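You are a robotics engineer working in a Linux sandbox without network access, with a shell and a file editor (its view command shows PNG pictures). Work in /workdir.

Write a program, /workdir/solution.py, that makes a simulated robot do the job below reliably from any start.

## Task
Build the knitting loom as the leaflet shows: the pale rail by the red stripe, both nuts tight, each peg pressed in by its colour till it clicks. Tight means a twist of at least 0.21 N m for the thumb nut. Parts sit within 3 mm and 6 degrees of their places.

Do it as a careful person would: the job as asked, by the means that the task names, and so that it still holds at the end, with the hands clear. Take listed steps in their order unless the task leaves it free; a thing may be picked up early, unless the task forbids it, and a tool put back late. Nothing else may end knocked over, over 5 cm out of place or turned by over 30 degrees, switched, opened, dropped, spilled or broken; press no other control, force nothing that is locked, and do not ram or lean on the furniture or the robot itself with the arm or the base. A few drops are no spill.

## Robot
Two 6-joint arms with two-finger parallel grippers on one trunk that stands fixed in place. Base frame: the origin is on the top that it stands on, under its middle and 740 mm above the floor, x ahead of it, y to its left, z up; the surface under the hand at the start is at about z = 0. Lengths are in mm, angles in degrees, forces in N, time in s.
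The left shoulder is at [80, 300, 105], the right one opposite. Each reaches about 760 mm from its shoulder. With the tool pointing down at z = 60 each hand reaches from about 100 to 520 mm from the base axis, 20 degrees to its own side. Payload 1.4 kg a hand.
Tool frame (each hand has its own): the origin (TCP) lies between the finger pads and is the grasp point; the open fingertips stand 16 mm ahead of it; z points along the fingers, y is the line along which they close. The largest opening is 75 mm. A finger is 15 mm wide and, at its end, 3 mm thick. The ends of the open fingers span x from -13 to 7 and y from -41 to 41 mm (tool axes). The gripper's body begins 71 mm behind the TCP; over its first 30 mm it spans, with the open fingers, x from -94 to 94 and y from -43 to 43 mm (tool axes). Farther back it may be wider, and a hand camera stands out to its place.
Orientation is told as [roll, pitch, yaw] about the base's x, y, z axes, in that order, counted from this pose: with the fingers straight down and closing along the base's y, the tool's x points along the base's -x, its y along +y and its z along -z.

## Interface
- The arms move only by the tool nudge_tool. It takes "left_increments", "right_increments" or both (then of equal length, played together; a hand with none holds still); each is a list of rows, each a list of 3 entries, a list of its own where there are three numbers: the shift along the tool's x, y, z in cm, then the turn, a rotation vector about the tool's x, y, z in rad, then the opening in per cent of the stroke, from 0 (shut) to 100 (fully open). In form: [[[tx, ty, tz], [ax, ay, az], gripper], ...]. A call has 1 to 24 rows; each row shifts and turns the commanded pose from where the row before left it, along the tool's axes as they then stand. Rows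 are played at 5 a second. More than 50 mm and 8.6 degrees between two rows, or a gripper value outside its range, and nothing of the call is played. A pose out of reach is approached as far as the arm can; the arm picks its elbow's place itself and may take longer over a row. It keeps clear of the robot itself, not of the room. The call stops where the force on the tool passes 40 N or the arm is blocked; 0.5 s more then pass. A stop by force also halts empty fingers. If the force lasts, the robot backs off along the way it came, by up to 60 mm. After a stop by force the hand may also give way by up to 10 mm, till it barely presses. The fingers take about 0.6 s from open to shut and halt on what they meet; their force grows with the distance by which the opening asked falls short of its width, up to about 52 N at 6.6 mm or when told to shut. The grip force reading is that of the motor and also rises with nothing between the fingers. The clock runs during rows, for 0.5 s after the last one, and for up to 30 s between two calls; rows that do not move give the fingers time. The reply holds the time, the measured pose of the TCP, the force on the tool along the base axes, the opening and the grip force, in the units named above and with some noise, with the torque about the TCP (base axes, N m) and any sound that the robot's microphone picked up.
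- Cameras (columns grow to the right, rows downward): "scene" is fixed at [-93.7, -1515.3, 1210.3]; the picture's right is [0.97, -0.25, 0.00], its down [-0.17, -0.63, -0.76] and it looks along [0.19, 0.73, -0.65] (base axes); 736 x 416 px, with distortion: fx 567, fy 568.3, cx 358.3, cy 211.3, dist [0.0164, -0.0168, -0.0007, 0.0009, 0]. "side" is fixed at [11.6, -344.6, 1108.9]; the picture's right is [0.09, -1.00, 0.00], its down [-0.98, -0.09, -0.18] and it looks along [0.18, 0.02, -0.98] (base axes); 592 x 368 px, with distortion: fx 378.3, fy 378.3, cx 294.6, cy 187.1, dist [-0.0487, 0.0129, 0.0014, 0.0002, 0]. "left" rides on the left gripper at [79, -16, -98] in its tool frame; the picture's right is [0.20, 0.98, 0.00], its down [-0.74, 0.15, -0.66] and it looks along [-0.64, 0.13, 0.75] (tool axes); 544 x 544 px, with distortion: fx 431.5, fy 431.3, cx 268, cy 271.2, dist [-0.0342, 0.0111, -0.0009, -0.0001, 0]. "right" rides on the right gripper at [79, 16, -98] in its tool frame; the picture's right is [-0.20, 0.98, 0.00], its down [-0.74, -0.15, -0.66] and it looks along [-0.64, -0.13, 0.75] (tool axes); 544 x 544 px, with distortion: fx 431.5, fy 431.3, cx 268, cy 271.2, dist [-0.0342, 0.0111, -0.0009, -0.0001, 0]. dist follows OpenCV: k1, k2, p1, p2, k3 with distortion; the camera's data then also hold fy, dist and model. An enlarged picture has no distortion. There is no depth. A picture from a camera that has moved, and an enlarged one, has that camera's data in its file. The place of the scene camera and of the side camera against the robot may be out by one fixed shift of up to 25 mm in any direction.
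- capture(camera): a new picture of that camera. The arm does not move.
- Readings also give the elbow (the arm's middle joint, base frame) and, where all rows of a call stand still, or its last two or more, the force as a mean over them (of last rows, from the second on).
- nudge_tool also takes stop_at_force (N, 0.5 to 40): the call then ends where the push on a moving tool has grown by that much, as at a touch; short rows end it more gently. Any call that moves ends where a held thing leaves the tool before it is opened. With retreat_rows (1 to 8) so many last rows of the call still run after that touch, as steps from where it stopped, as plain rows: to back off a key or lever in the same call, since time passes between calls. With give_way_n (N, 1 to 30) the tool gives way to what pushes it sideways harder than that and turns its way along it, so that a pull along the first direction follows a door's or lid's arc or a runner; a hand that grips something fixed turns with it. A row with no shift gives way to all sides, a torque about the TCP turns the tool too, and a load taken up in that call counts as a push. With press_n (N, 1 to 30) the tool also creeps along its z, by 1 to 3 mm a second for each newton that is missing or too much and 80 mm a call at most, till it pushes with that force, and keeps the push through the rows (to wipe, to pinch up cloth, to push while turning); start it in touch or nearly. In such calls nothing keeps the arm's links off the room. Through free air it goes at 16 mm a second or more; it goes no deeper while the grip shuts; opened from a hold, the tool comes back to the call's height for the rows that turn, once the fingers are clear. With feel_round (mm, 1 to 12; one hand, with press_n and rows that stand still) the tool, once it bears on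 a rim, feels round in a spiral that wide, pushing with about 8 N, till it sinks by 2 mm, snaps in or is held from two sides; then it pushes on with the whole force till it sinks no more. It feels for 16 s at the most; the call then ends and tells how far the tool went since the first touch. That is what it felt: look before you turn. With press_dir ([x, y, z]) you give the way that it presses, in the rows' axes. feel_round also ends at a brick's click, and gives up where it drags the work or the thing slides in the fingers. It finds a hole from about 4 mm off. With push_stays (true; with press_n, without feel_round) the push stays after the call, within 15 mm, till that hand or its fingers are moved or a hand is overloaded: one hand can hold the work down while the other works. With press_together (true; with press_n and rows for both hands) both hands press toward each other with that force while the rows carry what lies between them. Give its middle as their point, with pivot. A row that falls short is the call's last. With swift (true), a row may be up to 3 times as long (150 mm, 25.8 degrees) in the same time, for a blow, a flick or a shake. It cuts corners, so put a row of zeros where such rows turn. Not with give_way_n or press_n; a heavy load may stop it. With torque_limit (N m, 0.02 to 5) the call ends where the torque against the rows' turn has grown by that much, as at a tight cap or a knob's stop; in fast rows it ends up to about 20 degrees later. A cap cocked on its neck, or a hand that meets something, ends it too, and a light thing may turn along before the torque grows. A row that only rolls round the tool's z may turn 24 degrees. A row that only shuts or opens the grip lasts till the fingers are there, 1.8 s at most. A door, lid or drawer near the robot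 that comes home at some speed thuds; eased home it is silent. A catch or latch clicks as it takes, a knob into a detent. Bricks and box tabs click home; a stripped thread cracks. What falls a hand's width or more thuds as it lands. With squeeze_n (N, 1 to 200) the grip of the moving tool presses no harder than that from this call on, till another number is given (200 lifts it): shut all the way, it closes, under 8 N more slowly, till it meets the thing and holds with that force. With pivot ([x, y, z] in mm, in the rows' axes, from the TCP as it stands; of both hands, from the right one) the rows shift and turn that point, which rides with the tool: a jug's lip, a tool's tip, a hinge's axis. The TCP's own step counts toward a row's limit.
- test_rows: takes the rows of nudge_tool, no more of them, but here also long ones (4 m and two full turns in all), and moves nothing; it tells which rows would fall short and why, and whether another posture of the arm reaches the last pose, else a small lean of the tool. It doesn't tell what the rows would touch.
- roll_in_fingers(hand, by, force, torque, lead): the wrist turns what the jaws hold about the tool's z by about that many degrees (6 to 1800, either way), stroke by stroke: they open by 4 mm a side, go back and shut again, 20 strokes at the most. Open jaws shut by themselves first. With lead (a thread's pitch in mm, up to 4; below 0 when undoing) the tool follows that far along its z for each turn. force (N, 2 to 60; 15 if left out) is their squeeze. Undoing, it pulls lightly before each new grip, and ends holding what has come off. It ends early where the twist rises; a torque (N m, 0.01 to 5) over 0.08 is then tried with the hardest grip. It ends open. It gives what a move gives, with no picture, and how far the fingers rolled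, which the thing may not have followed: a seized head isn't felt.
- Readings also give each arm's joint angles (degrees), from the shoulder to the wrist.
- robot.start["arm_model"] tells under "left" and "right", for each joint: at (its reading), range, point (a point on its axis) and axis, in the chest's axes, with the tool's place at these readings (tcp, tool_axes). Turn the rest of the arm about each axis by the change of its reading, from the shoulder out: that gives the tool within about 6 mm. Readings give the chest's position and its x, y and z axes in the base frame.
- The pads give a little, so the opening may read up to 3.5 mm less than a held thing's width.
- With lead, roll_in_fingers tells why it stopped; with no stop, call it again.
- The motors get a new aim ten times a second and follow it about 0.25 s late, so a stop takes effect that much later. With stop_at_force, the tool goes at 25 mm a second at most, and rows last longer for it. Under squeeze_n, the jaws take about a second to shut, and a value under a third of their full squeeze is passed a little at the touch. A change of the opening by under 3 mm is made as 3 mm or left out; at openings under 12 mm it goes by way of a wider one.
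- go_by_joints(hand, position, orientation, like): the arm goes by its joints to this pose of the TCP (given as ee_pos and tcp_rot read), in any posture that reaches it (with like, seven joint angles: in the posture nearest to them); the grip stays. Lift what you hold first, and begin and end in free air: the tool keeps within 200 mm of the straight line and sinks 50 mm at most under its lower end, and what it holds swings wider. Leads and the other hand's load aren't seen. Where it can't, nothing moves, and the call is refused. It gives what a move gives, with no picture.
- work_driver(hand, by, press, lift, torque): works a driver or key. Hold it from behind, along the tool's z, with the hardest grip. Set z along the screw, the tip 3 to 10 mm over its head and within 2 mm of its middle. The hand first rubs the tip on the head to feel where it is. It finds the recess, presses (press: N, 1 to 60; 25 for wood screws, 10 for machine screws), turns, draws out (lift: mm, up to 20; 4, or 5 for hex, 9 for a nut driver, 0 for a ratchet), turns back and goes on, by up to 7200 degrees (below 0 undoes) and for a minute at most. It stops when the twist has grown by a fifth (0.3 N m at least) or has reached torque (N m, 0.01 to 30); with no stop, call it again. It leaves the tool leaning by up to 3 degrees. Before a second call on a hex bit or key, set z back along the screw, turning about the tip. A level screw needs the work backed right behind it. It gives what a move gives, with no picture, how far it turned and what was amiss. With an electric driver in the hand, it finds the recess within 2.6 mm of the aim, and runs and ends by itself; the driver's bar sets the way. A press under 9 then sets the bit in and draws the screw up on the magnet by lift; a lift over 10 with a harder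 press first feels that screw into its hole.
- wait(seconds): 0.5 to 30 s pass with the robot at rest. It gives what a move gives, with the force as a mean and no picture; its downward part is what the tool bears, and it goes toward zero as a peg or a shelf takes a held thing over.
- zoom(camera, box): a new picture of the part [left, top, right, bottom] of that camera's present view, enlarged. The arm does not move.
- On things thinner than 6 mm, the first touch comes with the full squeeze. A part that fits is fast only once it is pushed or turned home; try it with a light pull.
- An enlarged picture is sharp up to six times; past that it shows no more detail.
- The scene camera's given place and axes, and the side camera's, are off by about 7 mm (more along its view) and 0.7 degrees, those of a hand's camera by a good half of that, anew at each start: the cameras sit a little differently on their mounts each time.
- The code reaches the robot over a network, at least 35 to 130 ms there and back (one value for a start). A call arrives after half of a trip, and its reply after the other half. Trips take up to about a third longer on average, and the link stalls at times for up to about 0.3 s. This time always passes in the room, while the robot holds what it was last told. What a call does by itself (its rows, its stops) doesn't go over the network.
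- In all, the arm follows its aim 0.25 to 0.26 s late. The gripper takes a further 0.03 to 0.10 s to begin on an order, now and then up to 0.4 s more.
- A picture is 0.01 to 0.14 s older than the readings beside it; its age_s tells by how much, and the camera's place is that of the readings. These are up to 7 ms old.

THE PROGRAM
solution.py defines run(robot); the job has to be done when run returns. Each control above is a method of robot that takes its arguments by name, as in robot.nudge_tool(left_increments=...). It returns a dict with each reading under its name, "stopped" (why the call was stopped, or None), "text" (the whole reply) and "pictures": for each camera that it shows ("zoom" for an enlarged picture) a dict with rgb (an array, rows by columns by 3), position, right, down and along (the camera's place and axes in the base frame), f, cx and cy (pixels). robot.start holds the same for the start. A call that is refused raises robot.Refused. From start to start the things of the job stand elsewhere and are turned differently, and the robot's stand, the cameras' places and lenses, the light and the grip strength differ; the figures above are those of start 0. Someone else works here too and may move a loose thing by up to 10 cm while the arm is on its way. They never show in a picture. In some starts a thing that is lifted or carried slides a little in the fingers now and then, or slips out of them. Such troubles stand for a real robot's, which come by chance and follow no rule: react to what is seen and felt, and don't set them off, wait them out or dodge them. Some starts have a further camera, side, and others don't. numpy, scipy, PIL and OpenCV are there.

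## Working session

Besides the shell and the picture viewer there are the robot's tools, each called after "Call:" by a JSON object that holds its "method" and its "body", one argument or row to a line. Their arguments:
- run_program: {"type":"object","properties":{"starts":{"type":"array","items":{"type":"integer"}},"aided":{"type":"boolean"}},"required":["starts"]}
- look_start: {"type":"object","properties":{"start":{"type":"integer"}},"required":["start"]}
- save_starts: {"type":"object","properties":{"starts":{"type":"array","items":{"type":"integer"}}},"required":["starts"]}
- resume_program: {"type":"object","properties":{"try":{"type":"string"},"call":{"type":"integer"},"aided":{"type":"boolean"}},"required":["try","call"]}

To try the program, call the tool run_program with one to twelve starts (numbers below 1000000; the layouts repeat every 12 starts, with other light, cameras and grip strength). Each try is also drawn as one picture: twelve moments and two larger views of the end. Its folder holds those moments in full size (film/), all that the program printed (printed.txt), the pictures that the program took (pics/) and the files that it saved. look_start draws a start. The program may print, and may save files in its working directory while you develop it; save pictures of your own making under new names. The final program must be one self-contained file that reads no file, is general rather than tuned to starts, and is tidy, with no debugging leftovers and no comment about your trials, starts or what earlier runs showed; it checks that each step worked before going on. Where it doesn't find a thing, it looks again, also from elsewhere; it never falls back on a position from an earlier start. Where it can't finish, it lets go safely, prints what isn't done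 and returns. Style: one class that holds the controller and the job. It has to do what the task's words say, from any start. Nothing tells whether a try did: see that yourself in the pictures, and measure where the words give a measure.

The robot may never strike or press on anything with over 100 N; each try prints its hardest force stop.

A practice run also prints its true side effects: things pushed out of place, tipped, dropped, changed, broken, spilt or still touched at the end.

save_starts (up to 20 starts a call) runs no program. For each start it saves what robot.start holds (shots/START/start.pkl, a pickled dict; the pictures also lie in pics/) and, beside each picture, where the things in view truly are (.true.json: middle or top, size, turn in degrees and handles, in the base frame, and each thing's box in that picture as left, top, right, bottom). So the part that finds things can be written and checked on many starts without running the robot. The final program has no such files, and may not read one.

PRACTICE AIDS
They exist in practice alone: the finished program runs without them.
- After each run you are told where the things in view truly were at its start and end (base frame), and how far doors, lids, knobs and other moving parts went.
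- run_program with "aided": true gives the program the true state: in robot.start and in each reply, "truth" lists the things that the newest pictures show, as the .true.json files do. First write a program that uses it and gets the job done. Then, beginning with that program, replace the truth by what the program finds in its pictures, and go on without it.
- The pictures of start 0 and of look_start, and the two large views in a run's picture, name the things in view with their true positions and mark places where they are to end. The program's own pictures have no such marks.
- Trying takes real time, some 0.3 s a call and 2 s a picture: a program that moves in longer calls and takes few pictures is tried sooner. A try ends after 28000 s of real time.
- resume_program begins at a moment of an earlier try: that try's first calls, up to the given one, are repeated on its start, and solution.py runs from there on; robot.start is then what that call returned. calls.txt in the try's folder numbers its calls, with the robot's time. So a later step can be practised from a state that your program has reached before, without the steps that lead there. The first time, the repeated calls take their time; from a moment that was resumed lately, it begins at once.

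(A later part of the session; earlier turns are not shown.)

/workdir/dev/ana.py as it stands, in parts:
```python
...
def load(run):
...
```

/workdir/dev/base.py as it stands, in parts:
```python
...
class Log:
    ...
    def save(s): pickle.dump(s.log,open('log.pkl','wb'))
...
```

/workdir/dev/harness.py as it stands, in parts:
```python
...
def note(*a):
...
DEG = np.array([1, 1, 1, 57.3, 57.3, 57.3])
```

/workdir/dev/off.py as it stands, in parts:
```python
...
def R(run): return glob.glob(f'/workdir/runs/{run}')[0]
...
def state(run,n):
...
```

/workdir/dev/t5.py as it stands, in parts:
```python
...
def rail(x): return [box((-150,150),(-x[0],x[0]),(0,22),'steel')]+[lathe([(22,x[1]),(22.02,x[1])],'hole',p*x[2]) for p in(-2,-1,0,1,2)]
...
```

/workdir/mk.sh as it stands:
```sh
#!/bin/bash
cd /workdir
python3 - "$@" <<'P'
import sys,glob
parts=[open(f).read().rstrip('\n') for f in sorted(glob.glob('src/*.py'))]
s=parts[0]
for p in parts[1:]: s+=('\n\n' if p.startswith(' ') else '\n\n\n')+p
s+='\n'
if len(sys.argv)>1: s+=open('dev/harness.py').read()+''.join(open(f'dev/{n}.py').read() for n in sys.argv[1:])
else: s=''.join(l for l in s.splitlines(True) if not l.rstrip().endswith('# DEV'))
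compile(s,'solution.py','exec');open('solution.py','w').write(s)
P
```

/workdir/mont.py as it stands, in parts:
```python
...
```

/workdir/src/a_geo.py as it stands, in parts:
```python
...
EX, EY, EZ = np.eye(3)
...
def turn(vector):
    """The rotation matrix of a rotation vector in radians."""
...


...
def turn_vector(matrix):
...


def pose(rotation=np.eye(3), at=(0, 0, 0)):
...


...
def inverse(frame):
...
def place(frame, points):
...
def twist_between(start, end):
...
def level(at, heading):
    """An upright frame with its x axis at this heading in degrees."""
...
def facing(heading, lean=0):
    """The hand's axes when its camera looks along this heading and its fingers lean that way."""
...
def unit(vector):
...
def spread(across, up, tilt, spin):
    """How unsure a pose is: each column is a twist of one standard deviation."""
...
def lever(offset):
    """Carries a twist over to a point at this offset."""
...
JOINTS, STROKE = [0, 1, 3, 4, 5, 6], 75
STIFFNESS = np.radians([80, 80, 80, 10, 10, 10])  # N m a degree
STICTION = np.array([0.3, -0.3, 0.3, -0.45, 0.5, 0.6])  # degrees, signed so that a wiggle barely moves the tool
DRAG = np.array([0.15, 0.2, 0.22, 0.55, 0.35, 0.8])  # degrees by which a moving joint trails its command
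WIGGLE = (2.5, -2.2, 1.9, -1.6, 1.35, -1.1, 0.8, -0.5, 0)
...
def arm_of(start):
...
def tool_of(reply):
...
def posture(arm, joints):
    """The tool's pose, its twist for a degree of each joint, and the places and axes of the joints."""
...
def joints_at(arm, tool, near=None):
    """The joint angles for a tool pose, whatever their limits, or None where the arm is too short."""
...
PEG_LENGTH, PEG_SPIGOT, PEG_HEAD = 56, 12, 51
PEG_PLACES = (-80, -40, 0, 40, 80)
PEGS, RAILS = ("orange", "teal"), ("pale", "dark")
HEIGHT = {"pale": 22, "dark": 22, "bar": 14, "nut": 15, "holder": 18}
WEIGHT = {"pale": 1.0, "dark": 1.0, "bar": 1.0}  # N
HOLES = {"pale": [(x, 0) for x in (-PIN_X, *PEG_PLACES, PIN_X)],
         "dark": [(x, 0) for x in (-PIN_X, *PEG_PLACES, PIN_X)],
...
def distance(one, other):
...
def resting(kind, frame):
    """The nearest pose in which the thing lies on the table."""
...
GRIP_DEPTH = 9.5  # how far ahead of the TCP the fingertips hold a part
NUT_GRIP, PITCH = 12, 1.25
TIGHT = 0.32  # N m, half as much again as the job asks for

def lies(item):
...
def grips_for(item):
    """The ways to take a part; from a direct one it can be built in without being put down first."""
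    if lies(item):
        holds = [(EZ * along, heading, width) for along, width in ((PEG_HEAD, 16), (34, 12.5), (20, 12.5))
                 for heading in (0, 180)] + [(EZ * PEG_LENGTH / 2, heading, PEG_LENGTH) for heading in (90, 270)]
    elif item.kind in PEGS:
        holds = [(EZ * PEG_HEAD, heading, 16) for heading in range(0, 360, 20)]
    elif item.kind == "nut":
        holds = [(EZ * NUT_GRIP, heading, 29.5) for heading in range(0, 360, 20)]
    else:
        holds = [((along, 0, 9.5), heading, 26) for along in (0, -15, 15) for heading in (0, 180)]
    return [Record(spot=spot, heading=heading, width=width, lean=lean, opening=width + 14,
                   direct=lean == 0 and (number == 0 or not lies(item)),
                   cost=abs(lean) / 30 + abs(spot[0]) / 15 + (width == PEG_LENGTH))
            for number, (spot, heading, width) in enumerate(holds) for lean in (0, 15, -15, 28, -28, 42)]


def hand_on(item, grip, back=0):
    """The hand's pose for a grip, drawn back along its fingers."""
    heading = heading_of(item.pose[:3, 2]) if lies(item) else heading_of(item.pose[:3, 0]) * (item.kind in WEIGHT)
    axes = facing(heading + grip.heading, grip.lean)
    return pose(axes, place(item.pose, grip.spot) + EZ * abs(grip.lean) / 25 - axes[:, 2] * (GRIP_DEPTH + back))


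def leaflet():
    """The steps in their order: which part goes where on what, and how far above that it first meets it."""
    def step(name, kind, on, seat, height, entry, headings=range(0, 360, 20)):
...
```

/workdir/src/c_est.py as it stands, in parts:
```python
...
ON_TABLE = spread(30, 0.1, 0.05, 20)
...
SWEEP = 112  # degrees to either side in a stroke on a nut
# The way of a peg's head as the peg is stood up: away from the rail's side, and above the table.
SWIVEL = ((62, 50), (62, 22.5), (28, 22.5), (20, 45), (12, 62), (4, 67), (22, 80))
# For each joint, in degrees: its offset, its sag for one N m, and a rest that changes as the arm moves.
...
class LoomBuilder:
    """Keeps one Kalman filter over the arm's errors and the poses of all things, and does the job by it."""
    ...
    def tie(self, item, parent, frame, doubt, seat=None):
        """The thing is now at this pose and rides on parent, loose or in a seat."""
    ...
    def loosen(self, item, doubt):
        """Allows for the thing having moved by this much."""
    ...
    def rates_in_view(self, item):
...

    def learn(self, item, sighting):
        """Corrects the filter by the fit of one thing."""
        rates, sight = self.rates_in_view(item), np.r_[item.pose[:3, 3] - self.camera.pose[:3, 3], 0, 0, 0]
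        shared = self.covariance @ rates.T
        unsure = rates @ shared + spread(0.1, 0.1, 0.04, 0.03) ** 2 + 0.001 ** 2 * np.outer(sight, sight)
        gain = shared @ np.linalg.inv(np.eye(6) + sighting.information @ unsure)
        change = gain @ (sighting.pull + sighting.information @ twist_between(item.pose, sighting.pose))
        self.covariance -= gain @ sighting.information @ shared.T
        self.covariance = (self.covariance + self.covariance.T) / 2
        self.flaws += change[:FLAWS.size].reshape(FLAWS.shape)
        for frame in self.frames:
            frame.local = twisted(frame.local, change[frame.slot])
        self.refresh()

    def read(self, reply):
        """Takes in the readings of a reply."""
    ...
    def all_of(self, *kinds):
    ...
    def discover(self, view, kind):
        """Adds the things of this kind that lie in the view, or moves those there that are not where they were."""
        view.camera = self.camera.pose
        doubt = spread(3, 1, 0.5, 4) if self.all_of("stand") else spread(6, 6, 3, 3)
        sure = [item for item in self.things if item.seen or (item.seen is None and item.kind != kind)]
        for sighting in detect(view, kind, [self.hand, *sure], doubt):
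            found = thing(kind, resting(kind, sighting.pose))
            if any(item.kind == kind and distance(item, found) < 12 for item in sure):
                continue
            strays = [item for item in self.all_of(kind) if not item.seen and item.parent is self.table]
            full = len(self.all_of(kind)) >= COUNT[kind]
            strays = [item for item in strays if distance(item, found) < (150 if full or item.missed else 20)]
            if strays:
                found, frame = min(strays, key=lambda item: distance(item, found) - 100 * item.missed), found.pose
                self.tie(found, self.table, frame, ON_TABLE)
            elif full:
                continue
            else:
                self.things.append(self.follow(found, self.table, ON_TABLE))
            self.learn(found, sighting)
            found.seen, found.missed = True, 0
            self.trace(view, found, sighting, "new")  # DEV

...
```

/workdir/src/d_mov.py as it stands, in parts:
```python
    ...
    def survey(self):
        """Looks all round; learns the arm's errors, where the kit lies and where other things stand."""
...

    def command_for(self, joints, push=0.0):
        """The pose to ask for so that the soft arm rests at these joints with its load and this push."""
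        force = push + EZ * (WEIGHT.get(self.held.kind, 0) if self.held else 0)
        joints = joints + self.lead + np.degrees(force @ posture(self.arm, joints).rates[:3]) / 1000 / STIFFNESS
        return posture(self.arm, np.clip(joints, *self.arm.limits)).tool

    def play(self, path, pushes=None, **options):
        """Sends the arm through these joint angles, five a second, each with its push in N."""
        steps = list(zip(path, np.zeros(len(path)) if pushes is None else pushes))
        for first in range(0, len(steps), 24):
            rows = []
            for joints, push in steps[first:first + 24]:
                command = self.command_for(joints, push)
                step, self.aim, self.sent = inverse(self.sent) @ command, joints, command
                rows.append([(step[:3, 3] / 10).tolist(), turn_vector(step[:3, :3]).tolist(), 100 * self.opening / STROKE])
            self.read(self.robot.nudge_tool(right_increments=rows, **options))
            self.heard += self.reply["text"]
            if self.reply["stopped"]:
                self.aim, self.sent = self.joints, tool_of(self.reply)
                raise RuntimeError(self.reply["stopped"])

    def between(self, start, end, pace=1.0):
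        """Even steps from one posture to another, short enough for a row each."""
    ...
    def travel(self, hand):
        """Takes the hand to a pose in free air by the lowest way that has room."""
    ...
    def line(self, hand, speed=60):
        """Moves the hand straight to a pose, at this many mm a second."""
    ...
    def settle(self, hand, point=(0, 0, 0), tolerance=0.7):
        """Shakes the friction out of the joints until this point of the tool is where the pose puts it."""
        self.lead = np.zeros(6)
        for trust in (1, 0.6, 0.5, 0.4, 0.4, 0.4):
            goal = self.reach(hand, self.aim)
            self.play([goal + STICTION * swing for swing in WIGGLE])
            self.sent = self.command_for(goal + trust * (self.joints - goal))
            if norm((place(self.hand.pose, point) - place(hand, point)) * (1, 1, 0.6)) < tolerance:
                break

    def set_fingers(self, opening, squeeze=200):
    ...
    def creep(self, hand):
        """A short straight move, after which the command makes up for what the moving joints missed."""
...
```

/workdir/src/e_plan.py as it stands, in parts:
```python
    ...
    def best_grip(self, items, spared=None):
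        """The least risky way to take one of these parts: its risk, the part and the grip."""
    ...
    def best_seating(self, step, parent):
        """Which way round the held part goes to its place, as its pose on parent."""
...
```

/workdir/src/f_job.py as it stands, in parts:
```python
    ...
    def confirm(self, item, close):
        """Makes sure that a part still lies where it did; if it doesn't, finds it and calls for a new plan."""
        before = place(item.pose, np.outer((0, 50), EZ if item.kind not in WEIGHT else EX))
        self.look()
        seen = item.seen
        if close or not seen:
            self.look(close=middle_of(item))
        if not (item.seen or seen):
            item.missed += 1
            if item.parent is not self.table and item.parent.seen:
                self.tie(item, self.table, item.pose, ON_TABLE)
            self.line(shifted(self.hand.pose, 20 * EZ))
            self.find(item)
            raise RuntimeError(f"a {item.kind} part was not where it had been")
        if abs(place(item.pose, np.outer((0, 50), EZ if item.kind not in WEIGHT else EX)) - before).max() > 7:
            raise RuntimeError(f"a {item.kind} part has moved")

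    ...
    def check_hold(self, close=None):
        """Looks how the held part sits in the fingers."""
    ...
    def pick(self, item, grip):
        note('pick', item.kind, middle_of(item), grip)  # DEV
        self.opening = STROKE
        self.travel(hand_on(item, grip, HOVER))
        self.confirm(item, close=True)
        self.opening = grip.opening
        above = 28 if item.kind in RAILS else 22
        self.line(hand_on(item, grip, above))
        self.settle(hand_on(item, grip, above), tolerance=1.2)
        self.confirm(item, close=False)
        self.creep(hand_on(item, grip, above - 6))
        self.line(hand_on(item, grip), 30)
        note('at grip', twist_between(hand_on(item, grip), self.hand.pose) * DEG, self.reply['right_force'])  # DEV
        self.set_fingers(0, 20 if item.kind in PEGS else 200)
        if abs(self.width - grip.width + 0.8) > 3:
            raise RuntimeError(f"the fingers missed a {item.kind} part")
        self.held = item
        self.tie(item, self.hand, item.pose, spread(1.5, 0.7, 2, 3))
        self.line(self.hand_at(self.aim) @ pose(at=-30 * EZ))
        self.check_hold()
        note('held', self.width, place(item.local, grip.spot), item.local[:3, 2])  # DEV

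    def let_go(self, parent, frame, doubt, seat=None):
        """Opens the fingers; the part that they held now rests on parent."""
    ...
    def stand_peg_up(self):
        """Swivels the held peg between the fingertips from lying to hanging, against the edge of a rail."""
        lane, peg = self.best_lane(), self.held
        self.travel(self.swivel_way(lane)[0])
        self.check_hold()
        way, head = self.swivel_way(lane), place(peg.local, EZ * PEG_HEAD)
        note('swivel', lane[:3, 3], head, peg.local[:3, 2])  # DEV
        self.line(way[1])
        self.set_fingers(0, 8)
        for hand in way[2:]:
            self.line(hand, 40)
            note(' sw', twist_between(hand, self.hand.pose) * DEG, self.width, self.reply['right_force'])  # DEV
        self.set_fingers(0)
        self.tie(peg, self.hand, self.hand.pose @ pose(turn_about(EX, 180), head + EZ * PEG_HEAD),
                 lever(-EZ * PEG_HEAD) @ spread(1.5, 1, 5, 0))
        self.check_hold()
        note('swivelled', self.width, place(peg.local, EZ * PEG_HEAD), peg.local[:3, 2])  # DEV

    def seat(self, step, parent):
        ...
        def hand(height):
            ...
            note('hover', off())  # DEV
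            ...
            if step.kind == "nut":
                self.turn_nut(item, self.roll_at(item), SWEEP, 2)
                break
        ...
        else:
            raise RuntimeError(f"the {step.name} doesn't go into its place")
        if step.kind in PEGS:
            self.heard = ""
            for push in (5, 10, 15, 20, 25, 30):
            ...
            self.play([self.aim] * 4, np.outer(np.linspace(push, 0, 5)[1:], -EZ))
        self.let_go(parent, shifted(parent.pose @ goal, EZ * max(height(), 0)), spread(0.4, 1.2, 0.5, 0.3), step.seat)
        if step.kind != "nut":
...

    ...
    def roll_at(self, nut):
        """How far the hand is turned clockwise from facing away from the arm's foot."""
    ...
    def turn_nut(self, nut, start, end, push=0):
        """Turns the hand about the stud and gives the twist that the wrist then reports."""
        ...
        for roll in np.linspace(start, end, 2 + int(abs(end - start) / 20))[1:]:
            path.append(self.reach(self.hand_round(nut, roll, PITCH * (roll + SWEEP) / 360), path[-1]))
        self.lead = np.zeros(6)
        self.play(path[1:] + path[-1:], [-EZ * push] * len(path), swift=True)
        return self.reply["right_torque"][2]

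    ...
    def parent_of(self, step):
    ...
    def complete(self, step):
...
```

View /workdir/v/a.png

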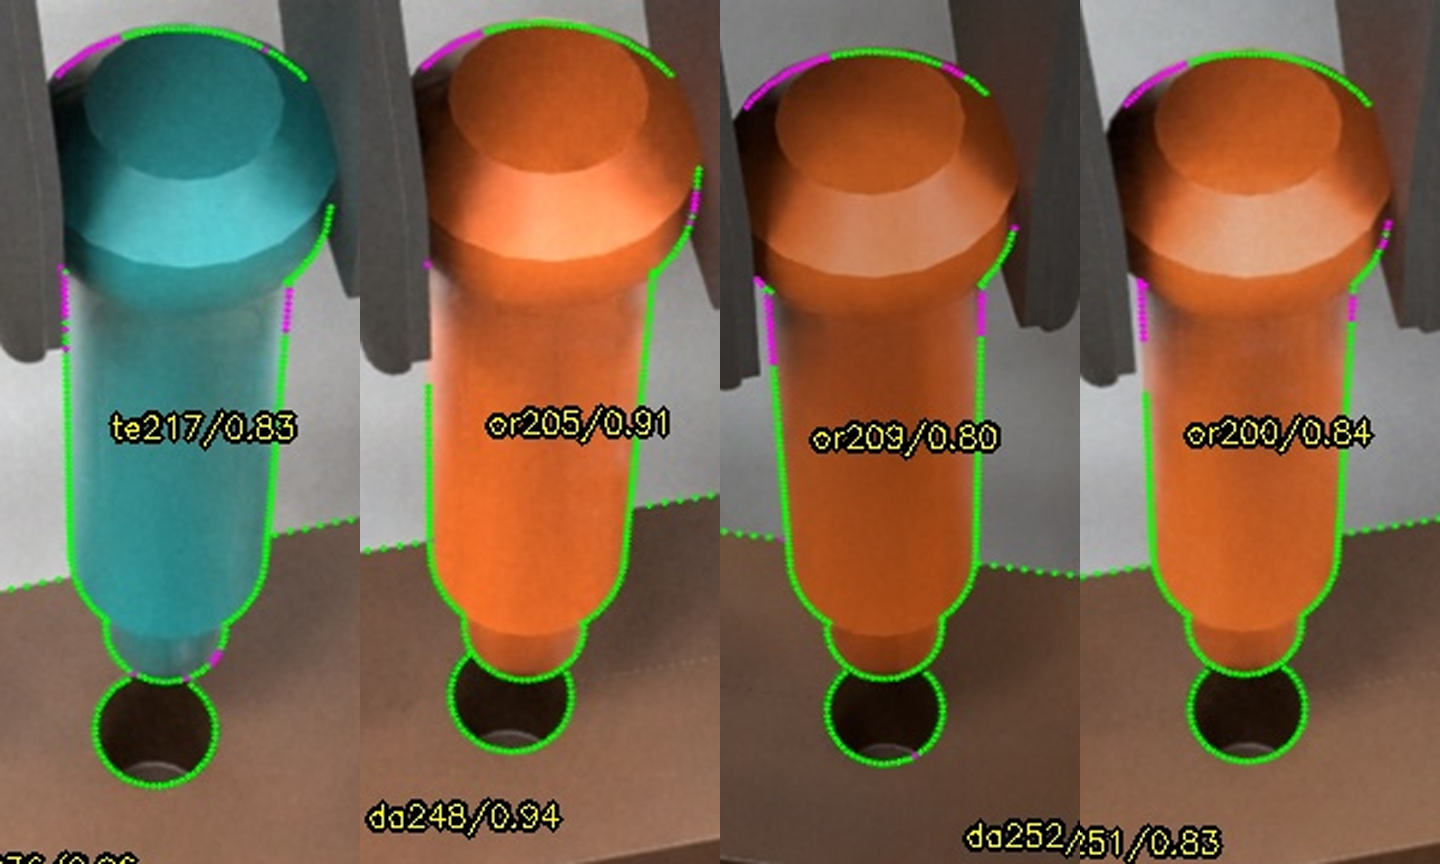

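```bash
cd /workdir && cat > dev/t11.py <<'P'
exec(open('/workdir/dev/off.py').read())
L=state('018_start3',415)
for r in (180,240):
  for hd in (0,20,45,90):
    q=joints_at(L.arm,pose(facing(hd),(60+r,-300,105)));P=posture(L.arm,q);J=(lever(-EZ*9.5)@P.rates)[:3]
    C=J@np.diag(1/STIFFNESS)@np.degrees(J.T)/1000
    print(r,hd,q.round(),'mm/N for Fz',C[:,2],'xx,yy',C[0,0].round(1),C[1,1].round(1))
    if hd==0: print(P.points.round()[1:].tolist())
P
python3 dev/t11.py; python3 - <<'P'
import pickle
for run,a,b in (('018_start3',434,444),('018_start0',435,441)):
    log=pickle.load(open(f'/workdir/runs/{run}/log.pkl','rb'))
    for i in range(a,b+1):
        r=log[i-1][2];print(i,r['right_joint angles'],r['right_force'],r['right_torque'],r['right_gripper_force'])
P
```

```text
180 0 [ -0. -10. 119.  72.  90.   0.] mm/N for Fz [-0.38 -0.    1.05] xx,yy 7.1 3.7
[[80.0, -300.0, 105.0], [32.0, -300.0, 365.0], [284.0, -300.0, 345.0], [324.0, -300.0, 271.0], [284.0, -300.0, 236.0]]
180 20 [  4. -11. 119.  72.  90. -16.] mm/N for Fz [-0.32 -0.24  1.06] xx,yy 7.1 3.7
180 45 [  8. -13. 120.  72.  90. -37.] mm/N for Fz [-0.07 -0.48  1.09] xx,yy 7.1 3.7
180 90 [ 14. -19. 125.  74.  90. -76.] mm/N for Fz [ 0.7  -0.6   1.22] xx,yy 7.0 3.7
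240 0 [ -0.   3. 106.  71.  90.   0.] mm/N for Fz [-0.37 -0.    1.34] xx,yy 7.2 4.0
[[80.0, -300.0, 105.0], [93.0, -300.0, 369.0], [344.0, -300.0, 345.0], [384.0, -300.0, 271.0], [344.0, -300.0, 236.0]]
240 20 [  3.   2. 107.  71.  90. -17.] mm/N for Fz [-0.3  -0.24  1.34] xx,yy 7.2 4.0
240 45 [  7.   0. 109.  71.  90. -38.] mm/N for Fz [-0.04 -0.49  1.38] xx,yy 7.2 4.0
240 90 [ 10.  -6. 115.  71.  90. -80.] mm/N for Fz [ 0.78 -0.63  1.52] xx,yy 7.2 3.9
434 [-4.8, 4.3, 0.0, 101.1, 78.0, 92.8, -6.8] [-0.2, -0.2, 2.2] [0.01, 0.05, 0.01] 16.5
435 [-5.0, 4.4, 0.0, 101.9, 76.9, 92.7, -6.9] [0.5, -0.4, 1.6] [-0.03, 0.1, 0.01] 15.7
436 [-5.0, 4.4, 0.0, 103.7, 75.0, 92.8, -6.9] [0.9, 0.2, 4.8] [0.0, 0.01, -0.03] 16.8
437 [-4.9, 4.1, 0.0, 105.2, 74.4, 92.8, -6.9] [3.2, 0.7, 17.6] [0.07, -0.1, -0.02] 16.9
438 [-4.7, 4.9, 0.0, 105.8, 73.7, 92.8, -6.8] [0.9, -1.0, 18.3] [0.1, -0.11, -0.03] 17.2
439 [-4.8, 5.8, 0.0, 106.5, 73.1, 92.7, -6.9] [-1.5, -0.5, 15.5] [0.04, -0.06, -0.01] 15.3
440 [-4.8, 6.6, 0.0, 107.5, 71.5, 92.6, -6.8] [-0.8, -0.1, 11.8] [0.01, -0.02, 0.01] 14.8
441 [-4.9, 7.2, 0.0, 108.3, 70.1, 92.5, -6.8] [-0.8, -1.3, 13.3] [0.01, -0.04, 0.02] 15.8
442 [-4.8, 7.7, 0.0, 108.9, 69.1, 92.5, -6.8] [0.2, -2.0, 17.8] [0.12, -0.05, -0.08] 15.4
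443 [-4.7, 8.4, 0.0, 109.3, 68.5, 92.7, -6.8] [-1.4, -0.7, 24.3] [-0.07, -0.32, 0.05] 19.7
444 [-4.8, 4.8, 0.0, 106.1, 71.6, 92.4, -6.8] [0.1, 0.7, -2.4] [0.04, -0.04, -0.01] 19.5
435 [30.9, 5.6, 0.0, 100.4, 68.3, 90.1, -7.7] [2.5, 1.5, 2.0] [-0.01, 0.03, -0.01] 18.3
436 [30.8, 5.7, 0.0, 101.7, 66.8, 90.1, -7.7] [1.7, 1.4, 4.7] [-0.02, 0.08, -0.02] 19.2
437 [30.8, 5.6, 0.0, 103.6, 64.8, 90.1, -7.7] [1.5, 1.7, 8.5] [-0.04, 0.08, -0.02] 18.3
438 [30.8, 5.7, 0.0, 104.0, 64.4, 90.0, -7.7] [-0.2, 1.3, 22.2] [-0.1, 0.19, 0.0] 18.3
439 [30.8, 6.6, 0.0, 104.5, 64.2, 90.2, -7.7] [2.2, 1.6, 27.5] [-0.2, 0.17, -0.03] 19.7
440 [30.9, 8.0, 0.0, 105.8, 63.2, 90.4, -7.7] [1.5, 0.4, 13.3] [-0.05, 0.14, -0.01] 13.5
441 [30.9, 8.5, 0.0, 106.5, 62.7, 90.3, -7.7] [1.2, 0.5, 19.5] [-0.06, 0.16, 0.0] 15.7
```

```bash
cd /workdir && cat > dev/t12.py <<'P'
exec(open('/workdir/dev/off.py').read())
for run,rng in (('018_start3',[*range(421,427),*range(434,447)]),('018_start0',range(433,447))):
    st=pickle.load(open(f"/workdir/shots/{run.split('start')[1]}/start.pkl",'rb'));arm=arm_of(st);C=tool_of(st);log=pickle.load(open(R(run)+'/log.pkl','rb'));D=[];T=[]
    for i,(n,k,r) in enumerate(log,1):
        if n!='nudge_tool': continue
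        for t,a,_ in k['right_increments']: C=C@pose(turn(a),np.array(t)*10)
        if r['stopped']: break
        q=joints_at(arm,tool_of(r),np.array(r['right_joint angles'])[JOINTS]);c=joints_at(arm,C,q);P=posture(arm,q)
        tau=np.degrees(np.r_[np.array(r['right_force'])/1000,r['right_torque']]@P.rates);D.append(c-q);T.append(-tau)
        if i in rng: print(i,'dq',c-q,'tau',-tau,'dx',twist_between(C,tool_of(r))[:3],r['right_force'][2])
    D=np.array(D);T=np.array(T)
    for j in range(6): print(j,np.polyfit(D[:,j],T[:,j],1),np.corrcoef(D[:,j],T[:,j])[0,1].round(2))
P
python3 dev/t12.py
```

```text
422 dq [ 0.25 -0.48  0.51  0.09  0.07  0.29] tau [-0.17  0.18  1.13  0.79  0.08 -0.02] dx [ 2.55 -1.26 -0.08] 1.3
423 dq [ 0.39 -0.65  0.76 -0.68  0.05  0.19] tau [-0.13  0.24  1.14  0.77  0.02 -0.01] dx [ 0.41 -1.63  0.83] 1.4
424 dq [ 0.39 -0.58  0.84 -0.76  0.07  0.19] tau [-0.1   0.1   0.71  0.44  0.05 -0.05] dx [ 0.44 -1.57  1.46] 1.0
425 dq [ 0.34 -0.01  1.41 -1.99  0.06  0.15] tau [ 0.21  3.83  4.15 -0.25 -0.29  0.01] dx [-2.15 -1.15  6.63] 17.4
426 dq [ 0.31 -0.51  0.5   0.34 -0.01  0.23] tau [-0.04 -0.39 -1.28 -0.62  0.12 -0.08] dx [ 3.54 -1.79 -0.36] -2.6
434 dq [ 0.46 -0.58  1.09 -1.    0.15  0.51] tau [ 0.04  0.42  0.33 -0.22 -0.06  0.03] dx [ 0.53 -1.9   2.53] 2.2
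435 dq [ 0.62 -0.54  1.11 -0.93  0.18  0.57] tau [ 0.07  0.24  0.35 -0.06 -0.12  0.03] dx [ 0.83 -2.53  2.65] 1.6
436 dq [ 0.55 -0.35  1.12 -1.06  0.08  0.5 ] tau [-0.05  1.01  1.15 -0.07 -0.02 -0.03] dx [ 0.43 -2.43  3.54] 4.8
437 dq [ 0.54  0.03  1.4  -2.23  0.1   0.59] tau [-0.25  3.8   4.29 -0.21  0.   -0.01] dx [-3.01 -2.13  7.05] 17.6
438 dq [ 0.34  0.13  1.46 -3.25 -0.36  0.53] tau [ 0.23  3.96  3.81 -0.8  -0.29  0.05] dx [-6.74 -2.29  8.8 ] 18.3
439 dq [ 0.39 -0.09  1.49 -4.24 -0.57  0.62] tau [ 0.17  3.3   2.5  -1.31 -0.26  0.03] dx [-10.61  -2.86   9.16] 15.5
440 dq [ 0.39 -0.01  1.12 -4.22 -0.86  0.68] tau [ 0.04  2.5   1.94 -0.95 -0.17  0.03] dx [-12.21  -3.65   8.24] 11.8
441 dq [ 0.49  0.17  1.03 -4.48 -1.15  0.74] tau [ 0.31  2.86  2.24 -1.01 -0.38  0.09] dx [-13.64  -4.85   8.92] 13.3
442 dq [ 0.39  0.41  1.11 -5.17 -1.55  0.78] tau [ 0.54  3.85  3.32 -1.08 -0.42  0.04] dx [-15.8   -5.47  10.91] 17.8
443 dq [ 0.37  0.45  1.39 -6.23 -2.1   0.81] tau [ 0.16  5.47  4.18 -1.69 -0.5   0.09] dx [-18.6   -6.8   13.19] 24.3
444 dq [ 0.42 -0.57  0.41  0.51  0.55  0.48] tau [-0.16 -0.49 -0.42  0.18  0.19 -0.04] dx [ 3.89 -0.83 -1.35] -2.4
445 dq [ 0.47 -0.49  0.5   0.07  0.31  0.53] tau [-0.1  -0.33  0.07  0.48  0.08 -0.  ] dx [ 2.39 -1.63 -0.25] -1.8
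446 dq [ 0.38 -0.38  0.23  0.83  0.31  0.58] tau [ 0.09 -0.31 -0.5  -0.02 -0.04  0.04] dx [ 4.46 -1.48 -1.51] -1.9
0 [ 0.22 -0.01] 0.2
1 [0.97 0.52] 0.34
2 [ 1.16 -0.26] 0.38
3 [0.23 0.06] 0.39
4 [ 0.21 -0.01] 0.95
5 [0.02 0.01] 0.15
433 dq [ 0.42 -0.51 -0.53  1.13  0.22  0.24] tau [-0.2   0.25  0.38  0.1   0.15 -0.06] dx [ 3.12  0.04 -4.86] 1.1
434 dq [ 0.3  -0.55 -0.43  0.43  0.2   0.31] tau [-0.11  0.39  1.17  0.69  0.02  0.01] dx [ 0.66 -0.89 -4.37] 1.8
435 dq [ 0.31 -0.49 -0.64  0.62  0.13  0.22] tau [-0.01  0.46  1.17  0.64 -0.    0.01] dx [ 0.62 -1.16 -5.01] 2.0
436 dq [ 0.44 -0.44 -0.14  0.24  0.16  0.25] tau [-0.09  1.13  1.58  0.36  0.05 -0.02] dx [ 1.35 -1.39 -2.64] 4.7
437 dq [ 0.45 -0.21 -0.27  0.42  0.19  0.26] tau [-0.19  2.12  2.47  0.28  0.07 -0.03] dx [ 1.39 -1.33 -2.19] 8.5
438 dq [0.4  0.6  0.04 0.3  0.08 0.23] tau [-0.34  5.52  5.07 -0.51  0.08 -0.04] dx [ 2.3  -0.81  2.75] 22.2
439 dq [ 0.41  0.62  0.45 -0.1  -0.35  0.28] tau [-0.06  6.84  6.72 -0.25 -0.23  0.  ] dx [ 3.3  -1.77  4.6 ] 27.5
440 dq [ 0.29  0.15  0.02  0.41 -0.64  0.3 ] tau [ 0.12  3.27  3.18 -0.19 -0.14  0.02] dx [ 3.41 -2.01  0.58] 13.3
441 dq [ 0.26  0.5   0.15  0.33 -0.73  0.3 ] tau [ 0.04  4.79  4.37 -0.52 -0.13  0.02] dx [ 3.91 -1.83  2.57] 19.5
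442 dq [ 0.44  0.27  0.57 -0.29 -0.82  0.4 ] tau [ 0.1   6.16  6.11 -0.11 -0.16 -0.02] dx [ 4.11 -3.04  3.47] 24.4
443 dq [ 0.32  0.89  0.8  -0.24 -0.93  0.41] tau [-0.2   9.25  8.63 -0.58  0.1  -0.04] dx [ 5.69 -1.83  6.87] 36.6
444 dq [ 0.57 -0.81 -0.69  1.56  0.1   0.28] tau [-0.1  -0.79 -0.31  0.4   0.03 -0.02] dx [ 4.19 -0.63 -6.99] -3.0
445 dq [ 0.36 -0.58 -0.62  1.46  0.03  0.27] tau [-0.15  0.59  1.88  1.22  0.08  0.01] dx [ 3.79  0.07 -5.59] 2.1
446 dq [ 0.42 -0.42 -1.17  2.22  0.01  0.73] tau [-0.05 -0.66 -0.38  0.31  0.02  0.05] dx [ 5.52  0.33 -7.37] -2.7
0 [-0.05  0.03] -0.05
1 [0.56 0.55] 0.19
2 [1.88 1.08] 0.43
3 [ 0.16 -0.06] 0.15
4 [ 0.12 -0.02] 0.31
5 [ 0.04 -0.  ] 0.31
```

```bash
cd /workdir && cat > dev/ed.py <<'P'
def sub(f,*pairs):
    p=f'/workdir/src/{f}.py' if '/' not in f else f;s=open(p).read()
    for a,b in zip(pairs[::2],pairs[1::2]):
        if isinstance(a,tuple):
            i=s.index(a[0]);j=s.index(a[1],i+1) if a[1] else len(s);s=s[:i]+b+s[j:]
        else:
            assert s.count(a)==1,(f,a,s.count(a));s=s.replace(a,b)
    open(p,'w').write(s)
P
python3 - <<'P'
exec(open('/workdir/dev/ed.py').read())
sub('a_geo','STIFFNESS = np.radians([80, 80, 80, 10, 10, 10])  # N m a degree\n','',
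 'WEIGHT = {"pale": 1.0, "dark": 1.0, "bar": 1.0}  # N\n','',
 'PEGS, RAILS = ("orange", "teal"), ("pale", "dark")','PEGS, RAILS, SLABS = ("orange", "teal"), ("pale", "dark"), ("pale", "dark", "bar", "holder")',
 '(item.kind in WEIGHT)','(item.kind in SLABS)',
 'NUT_GRIP, PITCH = 12, 1.25\n','PRESS_LEAN = 8  # degrees; leaning so, the soft wrist doesn\'t dodge sideways under a push\nNUT_GRIP, PITCH = 12, 1.25\n',
 ('    return [Record(spot=spot','\n\ndef hand_on'),'''    usual = PRESS_LEAN * (item.kind in PEGS and not lies(item))
    return [Record(spot=spot, heading=heading, width=width, lean=usual + lean, opening=width + 14,
                   direct=lean == 0 and (number == 0 or not lies(item)),
                   cost=abs(lean) / 30 + abs(spot[0]) / 15 + (width == PEG_LENGTH))
            for number, (spot, heading, width) in enumerate(holds) for lean in (0, 15, -15, 28, -28, 42)]
''')
sub('c_est',('    def learn(','        self.covariance -= gain'),'''    def weigh(self, item, sighting):
        """What the fit of one thing means for the filter, and how surprising it is."""
        rates, sight = self.rates_in_view(item), np.r_[item.pose[:3, 3] - self.camera.pose[:3, 3], 0, 0, 0]
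        shared = self.covariance @ rates.T
        unsure = rates @ shared + spread(0.1, 0.1, 0.04, 0.03) ** 2 + 0.001 ** 2 * np.outer(sight, sight)
        trust = np.linalg.inv(np.eye(6) + sighting.information @ unsure)
        pull = trust @ (sighting.pull + sighting.information @ twist_between(item.pose, sighting.pose))
        return shared, trust, pull, pull @ unsure @ pull

    def learn(self, item, sighting):
        """Corrects the filter by the fit of one thing; a surprise is put down to something having moved."""
        surprise = self.weigh(item, sighting)[-1]
        if surprise > 12: note('surprise', item.kind, item.parent.kind if item is not self.hand else '', surprise, sighting.count, sighting.share, twist_between(item.pose, sighting.pose) * DEG)  # DEV
        if surprise > 25 and item is not self.hand:
            moved = item
            while moved.seat and not moved.parent.seen:
                moved = moved.parent
            self.loosen(moved, spread(4, 0, 0, 2) if moved.parent is self.table else spread(1.5, 1.5, 2, 1))
        shared, trust, pull, _ = self.weigh(item, sighting)
        gain, change = shared @ trust, shared @ pull
''',
'''                found, frame = min(strays, key=lambda item: distance(item, found) - 100 * item.missed), found.pose
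                self.tie(found, self.table, frame, ON_TABLE)
''','''                found = min(strays, key=lambda item: distance(item, found) - 100 * item.missed)
                if kind in SLABS and found.pose[:, 0] @ sighting.pose[:, 0] < 0:
                    sighting.pose = sighting.pose @ level((0, 0, 0), 180)
                self.tie(found, self.table, resting(kind, sighting.pose), ON_TABLE)
''',
'''SWIVEL = ((62, 50), (62, 22.5), (28, 22.5), (20, 45), (12, 62), (4, 67), (22, 80))''',
'''SWIVEL = ((62, 50, 0), (62, 22.5, 0), (28, 22.5, 0), (20, 45, 4), (12, 62, 8), (4, 67, 8), (22, 80, 8))''',
"away from the rail's side, and above the table.","away from the rail's side, above the table, the hand's lean.")
sub('d_mov',('    def command_for(','            self.read(self.robot.nudge'),'''    def command_for(self, joints):
        return posture(self.arm, np.clip(joints + self.lead, *self.arm.limits)).tool

    def play(self, path, **options):
        """Sends the arm through these joint angles, five a second."""
        for first in range(0, len(path), 24):
            rows = []
            for joints in path[first:first + 24]:
                command = self.command_for(joints)
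                step, self.aim, self.sent = inverse(self.sent) @ command, joints, command
                rows.append([(step[:3, 3] / 10).tolist(), turn_vector(step[:3, :3]).tolist(), 100 * self.opening / STROKE])
''',
'''            self.play([goal + STICTION * swing for swing in WIGGLE])''','''            self.play(self.between(self.aim, goal, 0.5)[:-1] + [goal + STICTION * swing for swing in WIGGLE])''')
s=open('/workdir/src/f_job.py').read().replace('not in WEIGHT','not in SLABS').replace('self.set_fingers(0, 20 if item.kind in PEGS else 200)','self.set_fingers(0)')
s=s.replace('self.turn_nut(item, self.roll_at(item), SWEEP, 2)','self.turn_nut(item, self.roll_at(item), SWEEP, 1)').replace('[-EZ * push] * len(path), ','').replace('PITCH * (roll + SWEEP) / 360','push + PITCH * (roll + SWEEP) / 360')
open('/workdir/src/f_job.py','w').write(s)
sub('f_job',('        if step.kind in PEGS:\n            self.heard','        self.let_go(parent, shifted'),'')
P
cat > dev/x7.py <<'P'
def main(robot):
    L=LoomBuilder(robot);L.survey();S=list(leaflet())
    for st in S[:2]: L.complete(st)
    _,peg,g=L.best_grip([p for p in L.all_of(*PEGS) if p.seat]);L.pick(peg,g);L.snap();dice=np.random.default_rng(int(L.width*100))
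    for k in (6,8,10,15,13,11):
        st=S[k];rail=L.parent_of(st);goal=L.best_seating(st,rail)
        H=lambda h,o=(0,0):rail.pose@goal@pose(at=(0,0,h))@inverse(peg.local)+np.pad(np.r_[L.hand.pose[:2,:2]@o,0,0][:,None],((0,0),(3,0)))
        def off():
            d=(peg.pose-rail.pose@goal)[:3,3];return np.r_[unit(L.hand.pose[:2,:2].T)@d[:2],d[2]]
        L.travel(H(34));L.check_hold();L.line(H(20));L.settle(H(20),peg.local[:3,3],2);L.check_hold()
        for i in range(6):
            o=dice.uniform(-1.6,1.6,2);L.check_hold(close=peg.pose[:3,3]);L.settle(H(18,o),peg.local[:3,3],1.2);a=off();L.creep(H(15.5,o));b=off();L.creep(H(13.2,o));c=off();f=L.reply['right_force'][2];L.line(H(10,o),15)
            note('TRY',k,o,a,b,c,f,off(),L.reply['right_force'][2],place(peg.local,EZ*51));_ST.__dict__.setdefault('rows',[]).append([k,*o,*a,*b,*c,f,*off(),L.reply['right_force'][2]]);L.line(H(18),30)
    np.save('rows.npy',np.array(_ST.rows))
P
./mk.sh x7
```

```text
(no output)
```

Call:
{"method": "run_program", "body": {
  "starts": [0,3,7,5],
  "aided": true
}}

```text
start 0: the program ran to its end; ended at 523 s after 394 calls; force stops 0; side effects: kb peg3 is still touched; picture: runs/019_start0/film.png
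truly, at the start (base frame, mm): knitting loom stand middle [275.0, -252.0, 41.0], turned -93.0 degrees; pale rail middle [386.0, -237.0, 11.0], turned -91.0 degrees; dark rail middle [469.0, -269.0, 11.0], turned -85.0 degrees; clamp bar middle [167.0, -125.0, 7.0], turned -14.0 degrees; clamp bar middle [462.0, -21.0, 7.0], turned -128.0 degrees; orange loom peg middle [243.0, -466.0, 34.0], turned 90.0 degrees; teal loom peg middle [358.0, -522.0, 7.0], turned 126.0 degrees; orange loom peg middle [243.0, -508.0, 34.0], turned 90.0 degrees; teal loom peg middle [383.0, -604.0, 7.0], turned 90.0 degrees; orange loom peg middle [177.0, -615.0, 7.0], turned -78.0 degrees; teal loom peg middle [89.0, -442.0, 7.0], turned -14.0 degrees; orange loom peg middle [386.0, -459.0, 7.0], turned -137.0 degrees; teal loom peg middle [288.0, -634.0, 34.0], turned 90.0 degrees; orange loom peg middle [288.0, -550.0, 34.0], turned 90.0 degrees; teal loom peg middle [243.0, -592.0, 34.0], turned 90.0 degrees; thumb nut middle [62.0, 85.0, 8.0], turned 148.0 degrees
truly, at the end (base frame, mm): knitting loom stand middle [275.0, -252.0, 41.0], turned -93.0 degrees; pale rail middle [247.0, -251.0, 49.0], turned -93.0 degrees; dark rail middle [303.0, -253.0, 45.0], turned 87.0 degrees; clamp bar middle [167.0, -125.0, 7.0], turned -14.0 degrees; clamp bar middle [462.0, -21.0, 7.0], turned -128.0 degrees; orange loom peg middle [243.0, -466.0, 34.0], turned 90.0 degrees; teal loom peg middle [358.0, -522.0, 7.0], turned 126.0 degrees; orange loom peg middle [244.0, -330.0, 87.0], turned 168.0 degrees; teal loom peg middle [383.0, -604.0, 7.0], turned 90.0 degrees; orange loom peg middle [177.0, -615.0, 7.0], turned -78.0 degrees; teal loom peg middle [89.0, -442.0, 7.0], turned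 -14.0 degrees; orange loom peg middle [386.0, -459.0, 7.0], turned -137.0 degrees; teal loom peg middle [288.0, -634.0, 34.0], turned 90.0 degrees; orange loom peg middle [288.0, -550.0, 34.0], turned 90.0 degrees; teal loom peg middle [243.0, -592.0, 34.0], turned 90.0 degrees; thumb nut middle [62.0, 85.0, 8.0], turned 148.0 degrees

start 3: the program ran to its end; ended at 468 s after 372 calls; force stops 0; side effects: kb peg7 is still touched; picture: runs/019_start3/film.png
truly, at the start (base frame, mm): knitting loom stand middle [265.0, -253.0, 41.0], turned -89.0 degrees; pale rail middle [379.0, -322.0, 11.0], turned -92.0 degrees; dark rail middle [468.0, -142.0, 11.0], turned -95.0 degrees; clamp bar middle [401.0, -12.0, 7.0], turned 176.0 degrees; clamp bar middle [140.0, -76.0, 7.0], turned 57.0 degrees; orange loom peg middle [165.0, -389.0, 7.0], turned 78.0 degrees; teal loom peg middle [288.0, -508.0, 34.0], turned 90.0 degrees; orange loom peg middle [70.0, -432.0, 7.0], turned -34.0 degrees; teal loom peg middle [385.0, -538.0, 7.0], turned 30.0 degrees; orange loom peg middle [133.0, -735.0, 7.0], turned -95.0 degrees; teal loom peg middle [152.0, -530.0, 7.0], turned 131.0 degrees; orange loom peg middle [288.0, -466.0, 34.0], turned 90.0 degrees; teal loom peg middle [431.0, -602.0, 7.0], turned 127.0 degrees; orange loom peg middle [288.0, -550.0, 34.0], turned 90.0 degrees; teal loom peg middle [243.0, -592.0, 34.0], turned 90.0 degrees; thumb nut middle [244.0, 74.0, 8.0], turned 126.0 degrees
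truly, at the end (base frame, mm): knitting loom stand middle [265.0, -253.0, 41.0], turned -89.0 degrees; pale rail middle [238.0, -252.0, 45.0], turned 91.0 degrees; dark rail middle [294.0, -253.0, 45.0], turned 91.0 degrees; clamp bar middle [401.0, -12.0, 7.0], turned 176.0 degrees; clamp bar middle [140.0, -76.0, 7.0], turned 57.0 degrees; orange loom peg middle [165.0, -389.0, 7.0], turned 78.0 degrees; teal loom peg middle [288.0, -508.0, 34.0], turned 90.0 degrees; orange loom peg middle [70.0, -432.0, 7.0], turned -34.0 degrees; teal loom peg middle [385.0, -538.0, 7.0], turned 30.0 degrees; orange loom peg middle [133.0, -735.0, 7.0], turned -95.0 degrees; teal loom peg middle [152.0, -530.0, 7.0], turned 131.0 degrees; orange loom peg middle [238.0, -172.0, 88.0], turned -170.0 degrees; teal loom peg middle [431.0, -602.0, 7.0], turned 127.0 degrees; orange loom peg middle [288.0, -550.0, 34.0], turned 90.0 degrees; teal loom peg middle [243.0, -592.0, 34.0], turned 90.0 degrees; thumb nut middle [244.0, 74.0, 8.0], turned 126.0 degrees

start 7: the program ran to its end; ended at 464 s after 371 calls; force stops 0; side effects: kb peg1 is still touched; picture: runs/019_start7/film.png
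truly, at the start (base frame, mm): knitting loom stand middle [261.0, -265.0, 41.0], turned -87.0 degrees; pale rail middle [379.0, -235.0, 11.0], turned -90.0 degrees; dark rail middle [435.0, -232.0, 11.0], turned -86.0 degrees; clamp bar middle [429.0, -15.0, 7.0], turned 158.0 degrees; clamp bar middle [185.0, -42.0, 7.0], turned -75.0 degrees; orange loom peg middle [243.0, -466.0, 34.0], turned 90.0 degrees; teal loom peg middle [347.0, -523.0, 7.0], turned -46.0 degrees; orange loom peg middle [68.0, -472.0, 7.0], turned -87.0 degrees; teal loom peg middle [431.0, -510.0, 7.0], turned 172.0 degrees; orange loom peg middle [203.0, -707.0, 7.0], turned -130.0 degrees; teal loom peg middle [243.0, -550.0, 34.0], turned 90.0 degrees; orange loom peg middle [387.0, -453.0, 7.0], turned 169.0 degrees; teal loom peg middle [283.0, -726.0, 7.0], turned 93.0 degrees; orange loom peg middle [371.0, -607.0, 7.0], turned -67.0 degrees; teal loom peg middle [192.0, -558.0, 7.0], turned 83.0 degrees; thumb nut middle [270.0, 52.0, 8.0], turned -119.0 degrees
truly, at the end (base frame, mm): knitting loom stand middle [261.0, -265.0, 41.0], turned -87.0 degrees; pale rail middle [234.0, -267.0, 49.0], turned -87.0 degrees; dark rail middle [289.0, -264.0, 45.0], turned -87.0 degrees; clamp bar middle [429.0, -15.0, 7.0], turned 158.0 degrees; clamp bar middle [185.0, -42.0, 7.0], turned -75.0 degrees; orange loom peg middle [238.0, -347.0, 88.0], turned 135.0 degrees; teal loom peg middle [347.0, -523.0, 7.0], turned -46.0 degrees; orange loom peg middle [68.0, -472.0, 7.0], turned -87.0 degrees; teal loom peg middle [431.0, -510.0, 7.0], turned 172.0 degrees; orange loom peg middle [203.0, -707.0, 7.0], turned -130.0 degrees; teal loom peg middle [243.0, -550.0, 34.0], turned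 90.0 degrees; orange loom peg middle [387.0, -453.0, 7.0], turned 169.0 degrees; teal loom peg middle [283.0, -726.0, 7.0], turned 93.0 degrees; orange loom peg middle [371.0, -607.0, 7.0], turned -67.0 degrees; teal loom peg middle [192.0, -558.0, 7.0], turned 83.0 degrees; thumb nut middle [270.0, 52.0, 8.0], turned -119.0 degrees

start 5: the program ran to its end; ended at 483 s after 373 calls; force stops 0; side effects: kb peg1 is still touched; picture: runs/019_start5/film.png
truly, at the start (base frame, mm): knitting loom stand middle [271.0, -258.0, 41.0], turned -90.0 degrees; pale rail middle [381.0, -245.0, 11.0], turned -93.0 degrees; dark rail middle [453.0, -258.0, 11.0], turned 99.0 degrees; clamp bar middle [476.0, -2.0, 7.0], turned -67.0 degrees; clamp bar middle [216.0, -27.0, 7.0], turned -102.0 degrees; orange loom peg middle [243.0, -466.0, 34.0], turned 90.0 degrees; teal loom peg middle [345.0, -521.0, 7.0], turned 53.0 degrees; orange loom peg middle [80.0, -502.0, 7.0], turned -90.0 degrees; teal loom peg middle [288.0, -592.0, 34.0], turned 90.0 degrees; orange loom peg middle [169.0, -702.0, 7.0], turned 161.0 degrees; teal loom peg middle [143.0, -524.0, 7.0], turned 69.0 degrees; orange loom peg middle [402.0, -437.0, 7.0], turned 171.0 degrees; teal loom peg middle [301.0, -696.0, 7.0], turned 173.0 degrees; orange loom peg middle [288.0, -550.0, 34.0], turned 90.0 degrees; teal loom peg middle [163.0, -577.0, 7.0], turned 142.0 degrees; thumb nut middle [306.0, 103.0, 8.0], turned 128.0 degrees
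truly, at the end (base frame, mm): knitting loom stand middle [271.0, -258.0, 41.0], turned -90.0 degrees; pale rail middle [243.0, -258.0, 45.0], turned -90.0 degrees; dark rail middle [298.0, -258.0, 45.0], turned -90.0 degrees; clamp bar middle [476.0, -2.0, 7.0], turned -67.0 degrees; clamp bar middle [216.0, -27.0, 7.0], turned -102.0 degrees; orange loom peg middle [247.0, -340.0, 89.0], turned 136.0 degrees; teal loom peg middle [345.0, -521.0, 7.0], turned 53.0 degrees; orange loom peg middle [80.0, -502.0, 7.0], turned -90.0 degrees; teal loom peg middle [288.0, -592.0, 34.0], turned 90.0 degrees; orange loom peg middle [169.0, -702.0, 7.0], turned 161.0 degrees; teal loom peg middle [143.0, -524.0, 7.0], turned 69.0 degrees; orange loom peg middle [402.0, -437.0, 7.0], turned 171.0 degrees; teal loom peg middle [301.0, -696.0, 7.0], turned 173.0 degrees; orange loom peg middle [288.0, -550.0, 34.0], turned 90.0 degrees; teal loom peg middle [163.0, -577.0, 7.0], turned 142.0 degrees; thumb nut middle [306.0, 103.0, 8.0], turned 128.0 degrees
```

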